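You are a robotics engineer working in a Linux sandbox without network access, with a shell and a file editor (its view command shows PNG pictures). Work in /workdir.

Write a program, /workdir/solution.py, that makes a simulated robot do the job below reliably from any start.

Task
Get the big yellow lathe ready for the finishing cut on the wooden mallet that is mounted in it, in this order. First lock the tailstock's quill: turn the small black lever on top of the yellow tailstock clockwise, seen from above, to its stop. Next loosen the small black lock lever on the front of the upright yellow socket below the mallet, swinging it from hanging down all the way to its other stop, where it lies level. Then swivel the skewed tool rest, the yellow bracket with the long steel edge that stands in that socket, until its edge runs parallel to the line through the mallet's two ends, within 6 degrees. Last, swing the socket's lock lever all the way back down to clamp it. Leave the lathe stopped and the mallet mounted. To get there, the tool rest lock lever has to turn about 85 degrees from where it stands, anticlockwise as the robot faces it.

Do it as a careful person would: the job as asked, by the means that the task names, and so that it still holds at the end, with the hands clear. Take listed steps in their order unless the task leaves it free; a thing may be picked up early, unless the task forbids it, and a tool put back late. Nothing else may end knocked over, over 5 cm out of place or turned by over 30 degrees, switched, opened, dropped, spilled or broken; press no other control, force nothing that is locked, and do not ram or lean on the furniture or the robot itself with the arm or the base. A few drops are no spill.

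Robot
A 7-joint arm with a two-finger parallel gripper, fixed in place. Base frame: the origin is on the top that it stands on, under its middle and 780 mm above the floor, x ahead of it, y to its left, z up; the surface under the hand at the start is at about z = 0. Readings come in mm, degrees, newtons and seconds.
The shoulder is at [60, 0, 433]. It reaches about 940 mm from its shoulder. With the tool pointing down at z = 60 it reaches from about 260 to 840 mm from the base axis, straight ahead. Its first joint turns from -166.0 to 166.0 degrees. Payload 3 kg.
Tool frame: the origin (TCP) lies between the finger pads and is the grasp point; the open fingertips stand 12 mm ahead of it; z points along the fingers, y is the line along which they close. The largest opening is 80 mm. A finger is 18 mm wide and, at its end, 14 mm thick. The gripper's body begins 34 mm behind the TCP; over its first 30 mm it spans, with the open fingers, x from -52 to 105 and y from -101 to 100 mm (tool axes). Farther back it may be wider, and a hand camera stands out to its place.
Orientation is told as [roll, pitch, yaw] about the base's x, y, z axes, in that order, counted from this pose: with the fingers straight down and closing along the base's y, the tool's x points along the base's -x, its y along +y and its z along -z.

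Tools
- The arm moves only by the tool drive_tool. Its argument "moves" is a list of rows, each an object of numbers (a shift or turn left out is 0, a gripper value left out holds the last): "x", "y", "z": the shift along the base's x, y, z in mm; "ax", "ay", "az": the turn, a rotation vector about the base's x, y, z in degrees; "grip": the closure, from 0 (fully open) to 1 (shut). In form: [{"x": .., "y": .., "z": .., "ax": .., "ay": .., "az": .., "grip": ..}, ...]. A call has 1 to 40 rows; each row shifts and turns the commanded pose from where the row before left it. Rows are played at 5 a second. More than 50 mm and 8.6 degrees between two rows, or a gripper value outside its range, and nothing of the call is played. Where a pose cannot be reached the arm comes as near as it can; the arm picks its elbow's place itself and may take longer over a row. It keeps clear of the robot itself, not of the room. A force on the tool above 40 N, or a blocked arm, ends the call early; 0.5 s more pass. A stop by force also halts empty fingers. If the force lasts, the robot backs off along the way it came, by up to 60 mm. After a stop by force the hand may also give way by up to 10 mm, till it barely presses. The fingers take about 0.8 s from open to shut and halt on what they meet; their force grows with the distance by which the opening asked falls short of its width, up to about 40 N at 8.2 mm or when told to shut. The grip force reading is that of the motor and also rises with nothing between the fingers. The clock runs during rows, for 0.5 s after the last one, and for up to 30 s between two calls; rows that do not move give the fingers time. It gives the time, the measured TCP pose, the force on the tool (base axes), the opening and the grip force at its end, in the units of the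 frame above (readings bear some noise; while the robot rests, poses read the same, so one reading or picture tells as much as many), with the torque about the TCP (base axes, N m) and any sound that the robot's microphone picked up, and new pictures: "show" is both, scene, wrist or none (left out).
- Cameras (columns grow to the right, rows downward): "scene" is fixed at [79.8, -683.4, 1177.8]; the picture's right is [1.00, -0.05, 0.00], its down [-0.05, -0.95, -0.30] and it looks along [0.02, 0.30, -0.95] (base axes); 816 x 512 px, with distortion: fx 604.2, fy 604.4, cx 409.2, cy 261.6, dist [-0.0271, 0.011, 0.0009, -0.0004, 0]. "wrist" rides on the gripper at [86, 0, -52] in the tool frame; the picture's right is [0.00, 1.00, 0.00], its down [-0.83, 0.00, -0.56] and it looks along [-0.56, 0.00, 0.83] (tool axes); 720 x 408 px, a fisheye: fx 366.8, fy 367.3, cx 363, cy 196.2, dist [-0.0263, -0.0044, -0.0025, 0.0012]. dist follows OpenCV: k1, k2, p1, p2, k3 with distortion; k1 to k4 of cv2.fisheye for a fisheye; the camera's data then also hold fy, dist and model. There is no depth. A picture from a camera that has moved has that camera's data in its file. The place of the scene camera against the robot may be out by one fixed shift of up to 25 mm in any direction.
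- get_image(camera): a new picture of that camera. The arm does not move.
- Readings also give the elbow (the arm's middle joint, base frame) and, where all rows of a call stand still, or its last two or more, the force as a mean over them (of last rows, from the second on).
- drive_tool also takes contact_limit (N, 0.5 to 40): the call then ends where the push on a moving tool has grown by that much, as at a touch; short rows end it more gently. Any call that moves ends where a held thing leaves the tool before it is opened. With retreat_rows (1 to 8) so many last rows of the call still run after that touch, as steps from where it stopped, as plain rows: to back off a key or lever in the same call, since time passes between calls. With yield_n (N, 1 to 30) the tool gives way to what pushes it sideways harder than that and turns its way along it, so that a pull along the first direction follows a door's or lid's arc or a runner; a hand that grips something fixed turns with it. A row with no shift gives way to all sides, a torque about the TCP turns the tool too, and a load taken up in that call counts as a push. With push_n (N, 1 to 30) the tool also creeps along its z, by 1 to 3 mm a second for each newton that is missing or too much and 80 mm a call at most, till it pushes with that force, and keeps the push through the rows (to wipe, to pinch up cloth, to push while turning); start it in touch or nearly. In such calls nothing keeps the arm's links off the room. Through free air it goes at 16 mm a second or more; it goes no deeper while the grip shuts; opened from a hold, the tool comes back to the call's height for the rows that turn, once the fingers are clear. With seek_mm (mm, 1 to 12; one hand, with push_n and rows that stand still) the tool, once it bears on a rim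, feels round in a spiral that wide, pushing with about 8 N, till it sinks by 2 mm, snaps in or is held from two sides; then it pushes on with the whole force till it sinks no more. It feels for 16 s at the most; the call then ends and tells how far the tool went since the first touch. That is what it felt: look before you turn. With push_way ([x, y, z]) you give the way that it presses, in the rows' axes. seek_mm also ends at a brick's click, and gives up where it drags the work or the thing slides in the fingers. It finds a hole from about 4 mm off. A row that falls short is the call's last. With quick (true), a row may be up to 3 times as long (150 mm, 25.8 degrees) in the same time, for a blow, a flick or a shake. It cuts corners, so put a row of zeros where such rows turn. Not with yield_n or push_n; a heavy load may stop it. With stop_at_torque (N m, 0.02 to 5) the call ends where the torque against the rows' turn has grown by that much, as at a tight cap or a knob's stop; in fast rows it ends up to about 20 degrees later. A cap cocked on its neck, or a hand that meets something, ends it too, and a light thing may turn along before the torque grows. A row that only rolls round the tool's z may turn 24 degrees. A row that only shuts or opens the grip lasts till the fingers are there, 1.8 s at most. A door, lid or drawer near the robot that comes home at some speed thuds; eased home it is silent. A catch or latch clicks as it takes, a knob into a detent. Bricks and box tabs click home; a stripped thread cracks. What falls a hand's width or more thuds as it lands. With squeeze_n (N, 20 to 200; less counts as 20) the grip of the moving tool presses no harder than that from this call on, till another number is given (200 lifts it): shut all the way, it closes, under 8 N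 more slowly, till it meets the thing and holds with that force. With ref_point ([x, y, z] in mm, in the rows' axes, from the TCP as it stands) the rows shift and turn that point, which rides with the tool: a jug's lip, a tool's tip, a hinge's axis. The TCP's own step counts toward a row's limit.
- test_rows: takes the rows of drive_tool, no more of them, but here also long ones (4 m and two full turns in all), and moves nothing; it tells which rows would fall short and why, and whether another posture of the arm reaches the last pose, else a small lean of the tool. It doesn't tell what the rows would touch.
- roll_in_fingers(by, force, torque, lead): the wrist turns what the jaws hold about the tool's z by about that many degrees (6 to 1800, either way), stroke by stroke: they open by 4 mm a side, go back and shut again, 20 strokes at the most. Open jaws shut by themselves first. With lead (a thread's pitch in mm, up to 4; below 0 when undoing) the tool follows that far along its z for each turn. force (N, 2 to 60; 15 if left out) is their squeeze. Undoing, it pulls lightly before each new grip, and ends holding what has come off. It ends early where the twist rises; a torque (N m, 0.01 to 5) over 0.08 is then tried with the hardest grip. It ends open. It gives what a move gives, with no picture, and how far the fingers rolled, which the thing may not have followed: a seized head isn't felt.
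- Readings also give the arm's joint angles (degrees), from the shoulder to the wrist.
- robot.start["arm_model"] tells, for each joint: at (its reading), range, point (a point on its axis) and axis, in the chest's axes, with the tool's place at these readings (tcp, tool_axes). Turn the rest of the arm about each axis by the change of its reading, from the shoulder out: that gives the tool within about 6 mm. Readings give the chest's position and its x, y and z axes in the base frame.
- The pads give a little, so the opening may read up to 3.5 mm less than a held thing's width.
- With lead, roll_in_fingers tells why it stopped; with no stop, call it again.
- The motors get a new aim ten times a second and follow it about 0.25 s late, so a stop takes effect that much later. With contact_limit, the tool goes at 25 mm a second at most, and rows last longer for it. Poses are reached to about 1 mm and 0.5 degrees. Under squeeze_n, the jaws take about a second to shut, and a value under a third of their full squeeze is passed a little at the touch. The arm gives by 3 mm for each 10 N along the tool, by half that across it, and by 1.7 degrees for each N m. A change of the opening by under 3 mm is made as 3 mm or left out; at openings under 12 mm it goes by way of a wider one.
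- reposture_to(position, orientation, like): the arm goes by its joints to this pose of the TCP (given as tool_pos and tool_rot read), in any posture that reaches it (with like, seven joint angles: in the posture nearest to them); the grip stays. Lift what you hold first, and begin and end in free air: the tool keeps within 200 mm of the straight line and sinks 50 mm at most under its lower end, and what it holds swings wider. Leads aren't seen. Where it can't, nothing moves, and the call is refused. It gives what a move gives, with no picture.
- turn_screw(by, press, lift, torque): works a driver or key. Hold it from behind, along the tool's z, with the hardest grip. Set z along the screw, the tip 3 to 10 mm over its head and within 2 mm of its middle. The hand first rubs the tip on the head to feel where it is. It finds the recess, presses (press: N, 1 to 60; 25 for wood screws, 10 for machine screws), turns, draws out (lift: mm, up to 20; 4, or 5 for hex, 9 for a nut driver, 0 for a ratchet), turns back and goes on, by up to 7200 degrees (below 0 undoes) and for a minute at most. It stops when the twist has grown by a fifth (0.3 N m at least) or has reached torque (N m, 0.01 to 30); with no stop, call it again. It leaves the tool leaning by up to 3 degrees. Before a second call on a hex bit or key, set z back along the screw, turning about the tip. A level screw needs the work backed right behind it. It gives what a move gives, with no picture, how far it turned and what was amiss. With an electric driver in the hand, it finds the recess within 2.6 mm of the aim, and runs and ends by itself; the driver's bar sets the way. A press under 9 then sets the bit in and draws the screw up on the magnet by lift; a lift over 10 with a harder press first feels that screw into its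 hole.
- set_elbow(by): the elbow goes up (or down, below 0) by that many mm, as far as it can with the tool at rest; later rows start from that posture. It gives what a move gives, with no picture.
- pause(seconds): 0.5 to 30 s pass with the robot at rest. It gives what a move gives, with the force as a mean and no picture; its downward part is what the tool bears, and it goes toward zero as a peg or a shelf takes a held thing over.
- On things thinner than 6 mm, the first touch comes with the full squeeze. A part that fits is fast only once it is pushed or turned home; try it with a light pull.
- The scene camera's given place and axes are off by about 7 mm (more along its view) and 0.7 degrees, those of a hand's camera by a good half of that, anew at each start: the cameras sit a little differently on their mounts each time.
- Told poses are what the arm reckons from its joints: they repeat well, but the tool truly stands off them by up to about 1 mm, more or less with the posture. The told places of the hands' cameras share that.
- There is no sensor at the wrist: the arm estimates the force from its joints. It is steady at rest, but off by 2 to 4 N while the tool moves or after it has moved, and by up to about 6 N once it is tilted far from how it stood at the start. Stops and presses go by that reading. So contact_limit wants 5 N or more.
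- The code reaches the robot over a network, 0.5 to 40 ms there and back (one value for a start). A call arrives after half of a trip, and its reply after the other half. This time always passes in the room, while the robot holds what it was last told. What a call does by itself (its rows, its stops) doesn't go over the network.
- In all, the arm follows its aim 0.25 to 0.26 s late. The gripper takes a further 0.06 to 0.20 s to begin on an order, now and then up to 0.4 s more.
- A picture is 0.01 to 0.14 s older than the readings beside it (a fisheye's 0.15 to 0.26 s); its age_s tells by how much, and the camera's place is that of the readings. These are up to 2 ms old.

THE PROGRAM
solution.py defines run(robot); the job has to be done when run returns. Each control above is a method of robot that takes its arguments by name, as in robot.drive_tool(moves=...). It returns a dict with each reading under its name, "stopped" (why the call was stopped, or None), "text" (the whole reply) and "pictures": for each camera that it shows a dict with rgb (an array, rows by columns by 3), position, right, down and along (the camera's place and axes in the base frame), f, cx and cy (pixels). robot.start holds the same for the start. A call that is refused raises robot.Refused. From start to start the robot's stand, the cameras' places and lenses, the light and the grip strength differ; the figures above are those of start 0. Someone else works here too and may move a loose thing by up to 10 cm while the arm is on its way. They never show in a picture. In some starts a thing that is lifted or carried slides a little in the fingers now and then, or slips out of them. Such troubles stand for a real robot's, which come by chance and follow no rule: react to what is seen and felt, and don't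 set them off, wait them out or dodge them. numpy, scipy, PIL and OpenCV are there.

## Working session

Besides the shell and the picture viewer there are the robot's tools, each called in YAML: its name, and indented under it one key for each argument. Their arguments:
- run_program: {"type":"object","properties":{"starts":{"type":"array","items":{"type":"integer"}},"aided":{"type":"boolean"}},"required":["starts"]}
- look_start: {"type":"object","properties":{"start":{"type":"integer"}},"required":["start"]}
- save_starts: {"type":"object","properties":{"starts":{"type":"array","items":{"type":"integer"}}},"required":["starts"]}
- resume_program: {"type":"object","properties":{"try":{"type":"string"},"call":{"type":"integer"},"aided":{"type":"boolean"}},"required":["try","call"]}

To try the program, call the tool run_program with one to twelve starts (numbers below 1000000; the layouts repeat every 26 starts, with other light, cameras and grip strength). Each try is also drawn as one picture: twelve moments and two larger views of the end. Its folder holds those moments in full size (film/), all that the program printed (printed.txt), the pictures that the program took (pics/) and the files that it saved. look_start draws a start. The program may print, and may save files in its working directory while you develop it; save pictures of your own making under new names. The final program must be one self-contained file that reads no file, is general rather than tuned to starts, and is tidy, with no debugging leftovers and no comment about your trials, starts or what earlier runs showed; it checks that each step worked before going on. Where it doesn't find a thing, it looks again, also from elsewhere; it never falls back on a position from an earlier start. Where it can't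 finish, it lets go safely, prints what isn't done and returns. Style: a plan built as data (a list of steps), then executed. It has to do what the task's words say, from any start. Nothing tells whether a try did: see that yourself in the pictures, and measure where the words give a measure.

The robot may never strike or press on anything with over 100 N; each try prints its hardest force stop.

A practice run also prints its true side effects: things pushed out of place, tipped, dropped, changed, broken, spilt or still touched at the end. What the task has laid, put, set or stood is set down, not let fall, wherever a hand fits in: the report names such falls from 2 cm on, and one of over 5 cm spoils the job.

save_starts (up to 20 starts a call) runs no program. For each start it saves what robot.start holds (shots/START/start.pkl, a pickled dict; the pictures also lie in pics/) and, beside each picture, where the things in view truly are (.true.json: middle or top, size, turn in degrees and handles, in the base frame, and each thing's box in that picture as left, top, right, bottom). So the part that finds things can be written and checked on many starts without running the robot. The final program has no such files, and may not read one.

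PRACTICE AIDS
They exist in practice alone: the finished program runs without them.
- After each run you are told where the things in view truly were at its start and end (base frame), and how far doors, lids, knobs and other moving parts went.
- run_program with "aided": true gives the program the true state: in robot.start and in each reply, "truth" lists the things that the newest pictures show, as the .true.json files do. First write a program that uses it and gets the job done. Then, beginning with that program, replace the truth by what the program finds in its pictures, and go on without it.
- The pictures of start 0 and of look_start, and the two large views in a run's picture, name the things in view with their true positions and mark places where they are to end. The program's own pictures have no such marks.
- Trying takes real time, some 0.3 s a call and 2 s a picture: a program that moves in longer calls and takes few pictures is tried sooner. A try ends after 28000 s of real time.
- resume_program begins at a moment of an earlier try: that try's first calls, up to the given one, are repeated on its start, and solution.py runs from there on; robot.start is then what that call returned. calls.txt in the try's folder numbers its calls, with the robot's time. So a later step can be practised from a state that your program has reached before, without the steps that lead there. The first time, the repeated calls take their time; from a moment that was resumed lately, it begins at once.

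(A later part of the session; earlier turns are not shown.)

```bash
cd /workdir; cat base.py; echo ------; cat ex4.py; echo ------; cat t_f.py; echo ------; cat t_g.py; echo -----; cat t_p.py; echo ----; cat show.py
```

```text
import numpy as np, pickle
from scipy.spatial.transform import Rotation as Rot
np.set_printoptions(precision=1,suppress=True,linewidth=200)
R0=np.diag([-1.,1,-1])
def rv(v): return Rot.from_rotvec(np.radians(v)).as_matrix()
def rpy2R(r): return Rot.from_euler('xyz',r,degrees=True).as_matrix()@R0
def R2rpy(R): return Rot.from_matrix(R@R0).as_euler('xyz',degrees=True)
def unit(v): v=np.array(v,float); return v/np.linalg.norm(v)
def frame(z,xhint):
    z=unit(z); x=unit(np.array(xhint,float)-z*np.dot(xhint,z)); return np.c_[x,np.cross(z,x),z]
CP=np.array([86,0,-52.]); CR=np.c_[[0,1,0],unit([-.83,0,-.56]),unit([-.56,0,.83])]
def campose(c,t,up):
    a=unit(np.array(t,float)-c); d=-unit(np.array(up,float)-a*np.dot(up,a)); Rc=np.c_[np.cross(d,a),d,a]
    R=Rc@CR.T; return np.array(c,float)-R@CP,R
class Dev:
    def __init__(s,robot,o=None,L=None):
        s.r=robot; s.last=robot.start; s.n=0; s.cmd=None
        if o is None:
            T={t['name']:t for t in robot.start['truth']}
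            v=unit(T['tool rest lock lever']['axis']); z=np.array([0,0,1.]); L=np.c_[np.cross(v,z),v,z]
            o=np.array(T['tool rest']['pivot']); o[2]=0
        s.o=np.array(o,float); s.L=np.array(L)
    def pose(s): return s.L.T@(np.array(s.last['tool_pos'])-s.o), s.L.T@rpy2R(s.last['tool_rot'])
    def rows(s,poses,step=40,astep=8,grip=None):
        p,R=s.cmd or s.pose(); rows=[]
        for p1,R1 in poses:
            p1=np.array(p1,float)
            d=s.L@(p1-p); w=s.L@np.degrees(Rot.from_matrix(R1@R.T).as_rotvec())
            n=max(1,int(np.ceil(max(np.linalg.norm(d)/step,np.linalg.norm(w)/astep))))
            for i in range(n):
                r=dict(zip(('x','y','z','ax','ay','az'),[float(x) for x in np.r_[d,w]/n]))
                if grip is not None: r['grip']=grip
                rows.append(r)
            p,R=p1,R1
        return rows
    def go(s,poses,step=40,astep=8,grip=None,tag='',**kw):
        rows=s.rows(poses,step,astep,grip)
        for i in range(0,len(rows),40):
            s.last=s.r.drive_tool(moves=rows[i:i+40],**kw)
            if s.last['stopped']: break
        s.cmd=None if s.last['stopped'] else (np.array(poses[-1][0],float),poses[-1][1])
        s.rep(tag,poses[-1]); return s.last
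    def grip(s,g,**kw):
        s.last=s.r.drive_tool(moves=[{'grip':g}],**kw); s.rep('grip')
    def rep(s,tag,goal=None):
        p,R=s.pose(); l=s.last
        e='' if goal is None else f"err {p-goal[0]} {np.degrees(Rot.from_matrix(R@goal[1].T).as_rotvec())}"
        tr=''
        if 'truth' in l: tr=str([t['now'] for t in l['truth'] if t['name'] in('quill lock lever','tool rest lock lever','tool rest')])
        print(tag,'t',l['time'],'p',p,e,'F',s.L.T@l['ft_force'],'M',np.round(s.L.T@l['moment'],2).tolist(),'w',l['gripper_width'],l['gripper_force'],'q',np.round(l['joint angles']).astype(int).tolist(),(l['stopped'] or '')[:50],tr, [x for x in l['text'].split('\n') if 'sound' in x.lower() or 'heard' in x.lower()])
    def pic(s,name,cam='wrist'):
        r=s.r.get_image(camera=cam); P=r['pictures'][cam]
        pickle.dump(dict(pic=P,o=s.o,L=s.L,truth=r.get('truth'),tool_pos=s.last['tool_pos'],tool_rot=s.last['tool_rot'],q=s.last['joint angles']),open(f'{name}.pkl','wb'))
        return r

def ori(tilt,yaw,roll=0):
    R=frame((0,-np.sin(np.radians(tilt)),-np.cos(np.radians(tilt))),(0,1,-.001))
    return rv([0,0,yaw])@R@rv([0,0,roll])
def lp(a,r,v): return np.array([-r*np.sin(np.radians(a)),v,215-r*np.cos(np.radians(a))])
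------
def run(robot):
    D=Dev(robot)
    R=ori(60,40,15); off=R@[0,47,0]
    def P(a,r=46,v=77,back=0): return lp(a,r,v)-off-back*R[:,2],R
    D.go([((-150,80,600),ori(0,0)),((-150,100,450),ori(0,20))],tag='front')
    D.go([((-130,110,260),R),P(-30,back=40)],tag='pre')
    D.last=robot.pause(seconds=.5);D.pic('l0')
    D.go([P(-30)],tag='in',contact_limit=12)
    if D.last['stopped']: return
    for a in list(range(-20,61,10))+list(range(64,90,4)):
        D.go([P(a)],tag=f'a{a}',contact_limit=20)
        if D.last['stopped']: break
    D.pic('l1')
    D.go([P(a-20),P(a-20,back=45)],tag='out')
    D.last=robot.pause(seconds=.5);D.pic('l2')
    D.go([((-130,110,260),R),((-150,100,450),ori(0,20)),((100,50,450),ori(0,0))],tag='rest',grip=1)
    D.last=robot.pause(seconds=.5);D.pic('r0')
    D.go([((100,50,345),ori(0,0))],tag='down',contact_limit=12)
    for v in range(40,-16,-6):
        D.go([((100,v,345),ori(0,0))],tag=f'v{v}',contact_limit=20)
        if D.last['stopped'] or [t['now'] for t in D.last['truth'] if t['name']=='tool rest'][0]<-2: break
    D.pic('r1')
    D.go([((100,v+15,345),ori(0,0)),((100,v+15,480),ori(0,0))],tag='up')
    D.go([((-150,100,450),ori(0,20)),((-130,110,260),R),P(125,50,70,40)],tag='pre2',grip=0)
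    D.last=robot.pause(seconds=.5);D.pic('l3')
    D.go([P(125,50,70)],tag='in',contact_limit=12)
    for a in list(range(115,30,-10))+list(range(30,-10,-4)):
        D.go([P(a,50,70)],tag=f'a{a}',contact_limit=20)
        if D.last['stopped']: break
    D.pic('l4')
    D.go([P(a+15,50,70,40)],tag='out')
------
from vis import *
import pickle,cam
# y0,z0,y1,z1, signed
EDG=[(40,9.5,48.5,9.5,1),(49.3,8.5,49.3,-5,1),(47.5,-6.3,40.5,-13.3,1),(50,9.5,53.5,9.5,0),(54.3,8.5,54.3,-5,0),(56.2,-6.5,63,-17,0)]
def pts(EDG):
    P=[];N=[];S=[]
    for y0,z0,y1,z1,s in EDG:
        n=int(np.hypot(y1-y0,z1-z0))+1
        for sg in(1,-1):
            for t in np.linspace(0,1,n):
                P.append([9,sg*(y0+t*(y1-y0)),z0+t*(z1-z0)]); N.append(unit([0,-sg*(z1-z0),y1-y0])); S.append(s)
    return np.array(P),np.array(N),np.array(S)
def calib(views,EDG=EDG):
    P,N,S=pts(EDG)
    def sc(shift,roll,reach):
        tot=0
        for v in views:
            p,R=v.tool; v.remount(np.r_[0,0,0,roll])
            c=-np.tanh(v.contrast('light',(P-shift[...,None,:])@R.T+p,N@R.T,reach)/.4)
            tot=tot+np.where(S,c,np.abs(c)).mean(-1)
        return tot/len(views)
    g=np.arange(-10,10.1,1.25); G=np.array(list(itertools.product(g,g,g)))
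    e=np.r_[G[sc(G,0,4).argmax()],0]
    for reach in (3,1.5):
        r=minimize(lambda e:-sc(e[:3],e[3],reach),e,method='Nelder-Mead',options=dict(initial_simplex=e+np.vstack([np.zeros(4),np.diag([.7,.7,.7,.3])]),xatol=.03,fatol=1e-3)); e=r.x
    for v in views: v.remount(e)
    return e,-r.fun
if __name__=='__main__':
  np.set_printoptions(precision=2,suppress=True)
  ims=[];E=[]
  for s in range(32):
    d=pickle.load(open(f'shots/{s}/start.pkl','rb')); v=View(d['pictures']['wrist'],tool_pose(d)); e,q=calib([v]); E.append(np.r_[e,q])
    p,R=v.tool; P=dict(v.lens); P['position']=R.T@(v.place-p); P['right'],P['down'],P['along']=(R.T@v.axes).T
    ims.append(cam.rect(P,(9,0,0),(0,1,0),(0,0,1),(-72,72),(-22,24),s=12,grid=5,gamma=.7))
  E=np.array(E); print(E[:12],E.mean(0),E.std(0),E[:,4].min())
  cv2.imwrite('v/a.png',np.mean(ims,0).astype(np.uint8))
------
from t_f import *
np.set_printoptions(precision=2,suppress=True)
def loadv(f):
    d=pickle.load(open(f,'rb')); return View(d['pic'],tool_pose(d)),d
def P_l(v,o,L):
    P=dict(v.lens); P['position']=L.T@(v.place-o); P['right'],P['down'],P['along']=(L.T@v.axes).T; return P
if __name__=='__main__':
    V={n:loadv(f'runs/003_start1/{n}.pkl')[0] for n in 'abcdefghi'}
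    for n,v in V.items(): print(n,calib([v]))
    print(calib(list(V.values())))
    d=loadv('runs/003_start1/a.pkl')[1]; o,L=np.array([208.5,-417.2,0]),d['L']
    P={n:P_l(v,o,L) for n,v in V.items()}; rect=cam.rect
    i1=rect(P['g'],(0,0,0),(0,1,0),(0,0,1),(-40,100),(110,300))
    i2=rect(P['h'],(0,64,0),(1,0,0),(0,0,1),(-70,70),(110,300))
    t=np.radians(-15)
    i3=rect(P['c'],(-284,-123.6,0),(np.cos(t),np.sin(t),0),(0,0,1),(-40,100),(365,460))
    i4=rect(P['b'],(0,0,420),(1,0,0),(0,1,0),(-330,-190),(-170,-75))
    cv2.imwrite('v/a.png',np.hstack([i1,i2,np.vstack([i3,i4])]))
-----
from vis import *
import kin,pickle,time,sys
np.set_printoptions(precision=0,suppress=True)
for s in range(52):
    d=kin.load(s); o,L=kin.lathe(kin.truth(s)); yaw=np.degrees(np.arctan2(L[1,0],L[0,0])); out=''
    A,B=[plan_scores(View(d['pictures'][c])) for c in('scene','wrist')]
    C=np.maximum(maximum_filter(A,(3,5,5)),0)**2+np.maximum(B,0)**2
    for c,S in zip('swc',(A,B,C**.5)):
        sc,og,h=best_plan(S); S=S.copy()
        t=(L.T@o)[:2]; cr=((t-PLAN_RANGE[0])/PLAN_CELL).astype(int)
        S[np.abs((HEADINGS-yaw+180)%360-180)<14,max(0,cr[1]-14):cr[1]+15,max(0,cr[0]-14):cr[0]+15]=0
        out+=f'  {c} {sc:.2f} ({S.max():.2f}) {(L.T@(og-o))[:2]} {(h-yaw+180)%360-180:.0f}'
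    print(s,out)
----
import sys,pickle,cv2,numpy as np
# show.py out run names... 
out,run=sys.argv[1:3]; names=sys.argv[3:]
ims=[]
for n in names:
    d=pickle.load(open(f'{run}/{n}.pkl','rb')); im=d['pic']['rgb'][...,::-1].copy()
    im=cv2.resize(im,(900,510),interpolation=cv2.INTER_CUBIC)
    cv2.putText(im,n,(5,25),0,0.9,(0,0,255),2); ims.append(im)
if len(ims)%2: ims.append(ims[0]*0)
cv2.imwrite(out,np.vstack([np.hstack(ims[i:i+2]) for i in range(0,len(ims),2)]))
```

```bash
cd /workdir; cat cam.py kin.py geo.py; python3 show.py v/a.png runs/006_start23 l0 l1 l2 r0 r1 l3 l4; python3 show.py v/b.png runs/003_start1 a b c d e f g h i
```

```text
import numpy as np,cv2,pickle
def proj(P,X):
    d=np.asarray(X,float)-P['position']; x=d@P['right']; y=d@P['down']; z=d@P['along']; k=P['dist']
    if P['model']=='fisheye':
        r=np.hypot(x,y)+1e-9; t=np.arctan2(r,z); t2=t*t; s=t*(1+t2*(k[0]+t2*(k[1]+t2*(k[2]+t2*k[3]))))/r
        a,b=x*s,y*s
    else:
        x=x/z;y=y/z;r2=x*x+y*y;s=1+r2*(k[0]+r2*(k[1]+r2*k[4]))
        a=x*s+2*k[2]*x*y+k[3]*(r2+2*x*x); b=y*s+k[2]*(r2+2*y*y)+2*k[3]*x*y
    return np.stack([P['f']*a+P['cx'],P['fy']*b+P['cy']],-1)
def ray(P,px):
    px=np.asarray(px,float).reshape(-1,1,2); K=np.array([[P['f'],0,P['cx']],[0,P['fy'],P['cy']],[0,0,1]])
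    n=(cv2.fisheye.undistortPoints(px,K,np.array(P['dist'])) if P['model']=='fisheye' else cv2.undistortPoints(px,K,np.array(P['dist']))).reshape(-1,2)
    d=n[:,:1]*P['right']+n[:,1:]*P['down']+P['along']; return d/np.linalg.norm(d,axis=1)[:,None]
def inlathe(d):
    P=dict(d['pic']); L=d['L']; P['position']=L.T@(np.array(P['position'])-d['o'])
    for k in('right','down','along'): P[k]=L.T@np.array(P[k])
    return P
def ld(f): return inlathe(pickle.load(open(f,'rb')))
def rect(P,org,ea,eb,ar,br,s=4,grid=10,gamma=0.6):
    a=np.arange(ar[0],ar[1],1/s); b=np.arange(br[1],br[0],-1/s)
    X=np.array(org,float)+a[None,:,None]*np.array(ea)+b[:,None,None]*np.array(eb)
    m=proj(P,X).astype(np.float32); im=cv2.remap(P['rgb'][...,::-1].copy(),m[...,0],m[...,1],cv2.INTER_CUBIC)
    im=(255*(im/255.)**gamma).astype(np.uint8); ov=im.copy()
    for g in range(int(np.ceil(ar[0]/grid))*grid,ar[1],grid):
        x=int((g-ar[0])*s); cv2.line(ov,(x,0),(x,9999),(255,255,0),1)
    for g in range(int(np.ceil(br[0]/grid))*grid,br[1],grid):
        y=int((br[1]-g)*s); cv2.line(ov,(0,y),(9999,y),(255,255,0),1)
    im=cv2.addWeighted(im,.75,ov,.25,0)
    for g in range(int(np.ceil(ar[0]/grid/2))*grid*2,ar[1],grid*2): cv2.putText(im,str(g),(int((g-ar[0])*s)-8,12),0,.4,(0,0,255),1)
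    for g in range(int(np.ceil(br[0]/grid/2))*grid*2,br[1],grid*2): cv2.putText(im,str(g),(0,int((br[1]-g)*s)+4),0,.4,(0,0,255),1)
    return im
import numpy as np, pickle, json
from scipy.spatial.transform import Rotation as Rot
from scipy.optimize import least_squares
R0=np.diag([-1.,1,-1])
def rv(v): return Rot.from_rotvec(np.radians(v)).as_matrix()
def rpy2R(r): return Rot.from_euler('xyz',r,degrees=True).as_matrix()@R0
def R2rpy(R): return Rot.from_matrix(R@R0).as_euler('xyz',degrees=True)
class Arm:
    def __init__(s,st):
        m=st['arm_model']; s.at=np.array(m['at']); s.rng=np.array(m['range'])
        C=np.array(st['chest axes']).T; c=np.array(st['chest position'])
        s.pt=np.array(m['point'])@C.T+c; s.ax=np.array(m['axis'])@C.T
        s.ax/=np.linalg.norm(s.ax,axis=1)[:,None]
        s.tcp=C@np.array(m['tcp'])+c; s.R=C@np.array(m['tool_axes']).T
    def fk(s,q):
        R=np.eye(3);t=np.zeros(3);P=[];A=[]
        for i in range(7):
            P.append(R@s.pt[i]+t);A.append(R@s.ax[i])
            Ri=rv(s.ax[i]*(q[i]-s.at[i])); t=t+R@(s.pt[i]-Ri@s.pt[i]); R=R@Ri
        return R@s.tcp+t,R@s.R,np.array(P),np.array(A)
    def ik(s,p,R,q0,it=60):
        q=np.array(q0,float)
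        for _ in range(it):
            pp,RR,P,A=s.fk(q)
            e=np.r_[p-pp,200*Rot.from_matrix(R@RR.T).as_rotvec()]
            if np.linalg.norm(e)<0.2: return q,True
            J=np.vstack([np.cross(A,pp-P).T,200*A.T])
            free=np.ones(7,bool)
            for k in range(3):
                Jf=J*free
                dq=np.degrees(Jf.T@np.linalg.solve(Jf@Jf.T+100*np.eye(6),e))
                hit=((q<=s.rng[:,0])&(dq<0))|((q>=s.rng[:,1])&(dq>0))
                if not hit.any(): break
                free&=~hit
            dq*=min(1,15/np.abs(dq).max())
            q=np.clip(q+dq,s.rng[:,0],s.rng[:,1])
        return q,False
def load(s): return pickle.load(open(f'/workdir/shots/{s}/start.pkl','rb'))
def truth(s):
    T={}
    for c in ('scene','wrist'):
        for t in json.load(open(f'/workdir/shots/{s}/pics/000_{c}.true.json'))['things']: T[t['name']]=t
    return T
def lathe(T):
    v=np.array(T['tool rest lock lever']['axis']); v/=np.linalg.norm(v); z=np.array([0,0,1.]); u=np.cross(v,z)
    o=np.array(T['tool rest']['pivot']); o[2]=0
    return o,np.c_[u,v,z]
import numpy as np
from base import *
from aik import *
def ori(tilt,yaw,roll=0):
    R=frame((0,-np.sin(np.radians(tilt)),-np.cos(np.radians(tilt))),(0,1,-.001))
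    return rv([0,0,yaw])@R@rv([0,0,roll])
def boxpts(lo,hi,d):
    ax=[np.linspace(l,h,max(2,int(np.ceil((h-l)/d))+1)) for l,h in zip(lo,hi)]
    G=np.stack(np.meshgrid(*ax,indexing='ij'),-1); m=np.zeros(G.shape[:3],bool)
    m[[0,-1]]=1;m[:,[0,-1]]=1;m[:,:,[0,-1]]=1
    return G[m]
def finger(w,sg):
    P=boxpts((-9,0,-34),(9,1,12),2.0); P=np.vstack([P*[1,0,1]+[0,f,0] for f in np.linspace(0,1,8)]); 
    P=P[(np.abs(P[:,0])==9)|(P[:,2]==12)|(P[:,1]==0)|(P[:,1]==1)]; P=np.unique(P,axis=0)
    t=np.interp(P[:,2],[-34,-25,12],[26,26,14]); P[:,1]=sg*(w/2+P[:,1]*t); P[:,0]*=np.interp(P[:,2],[-34,12],[10.5/9,1]); return P
BODY=np.vstack([boxpts((-32,-102,-100),(32,102,-34),7),boxpts((67,-19,-72),(105,19,-34),8),boxpts((-45,-45,-260),(45,45,-100),20)])
BODY52=boxpts((-52,-102,-64),(-32,102,-34),7)
def sbox(P,lo,hi):
    c=(np.array(lo)+hi)/2;h=(np.array(hi)-lo)/2;d=np.abs(P-c)-h
    return np.linalg.norm(np.maximum(d,0),axis=-1)+np.minimum(d.max(-1),0)
def scyl(P,a,b,r):
    a=np.array(a,float);b=np.array(b,float);l=np.linalg.norm(b-a);e=(b-a)/l;t=(P-a)@e
    d=np.stack([np.linalg.norm(P-a-t[...,None]*e,axis=-1)-r,np.abs(t-l/2)-l/2],-1)
    return np.linalg.norm(np.maximum(d,0),axis=-1)+np.minimum(d.max(-1),0)
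def slever(P,th):
    Q=(P-[0,0,215])@rv([0,th,0])
    return np.minimum(scyl(Q,(0,60,0),(0,67,-44),6.8),scyl(Q,(0,66.5,-42),(0,69.5,-59),7.7))
def shub(P): return np.minimum(scyl(P,(0,42,215),(0,68,215),9.7),scyl(P,(0,25,215),(0,42,215),7))
def slathe(P,rest=24):
    Q=P@rv([0,0,rest])
    # rest: wedge
    zlo=285+np.clip(np.abs(Q[...,0]+4)-25,0,150)/150*35
    dr=np.maximum(sbox(Q,(-178,-32,285),(170,22,352)),np.maximum(zlo-Q[...,2],(Q[...,1]-(-22+(352-Q[...,2])*.62))*.85))
    D={'socket':scyl(P,(0,0,140),(0,0,242),29),'boss':scyl(P,(0,0,240),(0,0,305),22),'rest':dr,
       'banjo':sbox(P,(-40,-200,100),(30,45,142)),'blever':np.minimum(scyl(P,(-5,40,115),(-5,80,115),8),scyl(P,(0,70,115),(-150,74,115),10)),
       'bed':sbox(P,(-650,-200,-50),(600,-5,100)),'tail':sbox(P,(-420,-190,100),(-215,-20,382)),'door':scyl(P,(-300,-60,321),(-300,-30,321),18),
       'tlever':scyl(P,(-420,-20,150),(-420,90,150),15),'wheel':scyl(P,(-440,-108,350),(-510,-108,350),80),
       'head':sbox(P,(240,-210,100),(560,32,492)),'mallet':scyl(P,(-140,-110,350),(240,-110,350),56),'table':sbox(P,(-700,100,-50),(300,900,40)),'hub':shub(P)}
    return D
def clear(P,rest=24):
    D=slathe(P,rest); k=min(D,key=lambda k:D[k].min()); return D[k].min(),k
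def lp(a,r,v): return np.array([-r*np.sin(np.radians(a)),v,215-r*np.cos(np.radians(a))])
def push(R,w,peg,r,v,a0,a1,th,err=(0,0,0),rest=24):
    """peg: tool-frame point led round the arc. returns final lever angle, worst moment arm, clearance, tip margin"""
    F=np.vstack([finger(w,1),finger(w,-1)]); sg=np.sign(a1-a0); arm=[];cl=[];tip=[];cl52=[]
    for i,a in enumerate(np.arange(a0,a1,4*sg)):
        p=lp(a,r,v)-R@peg+err; Fw=F@R.T+p; d=slever(Fw,th)
        if i==0: c0=min(slever(Fw-s*R[:,2],th).min() for s in (0,10,20,30))
        touched=False
        while d.min()<0 and -1<th<91: th+=sg*1; d=slever(Fw,th); touched=True
        if touched:
            j=d.argmin(); arm.append(abs(slever(Fw[j],th+sg*.5)-slever(Fw[j],th-sg*.5))/np.radians(1)); tip.append(12-F[j,2])
        B=BODY@R.T+p; cl.append(min(clear(np.vstack([B,Fw]),rest),(slever(B,th).min(),'lever')))
        B=BODY52@R.T+p; cl52.append(min(clear(B,rest),(slever(B,th).min(),'lever')))
        if not -1<th<91: break
    return dict(th=th,a=a,c0=round(c0,1),arm=round(min(arm or [0])),tip=(round(min(tip or [0])),round(max(tip or [0]))),cl=(round(min(cl)[0],1),min(cl)[1]),cl52=(round(min(cl52)[0],1),min(cl52)[1]))
```

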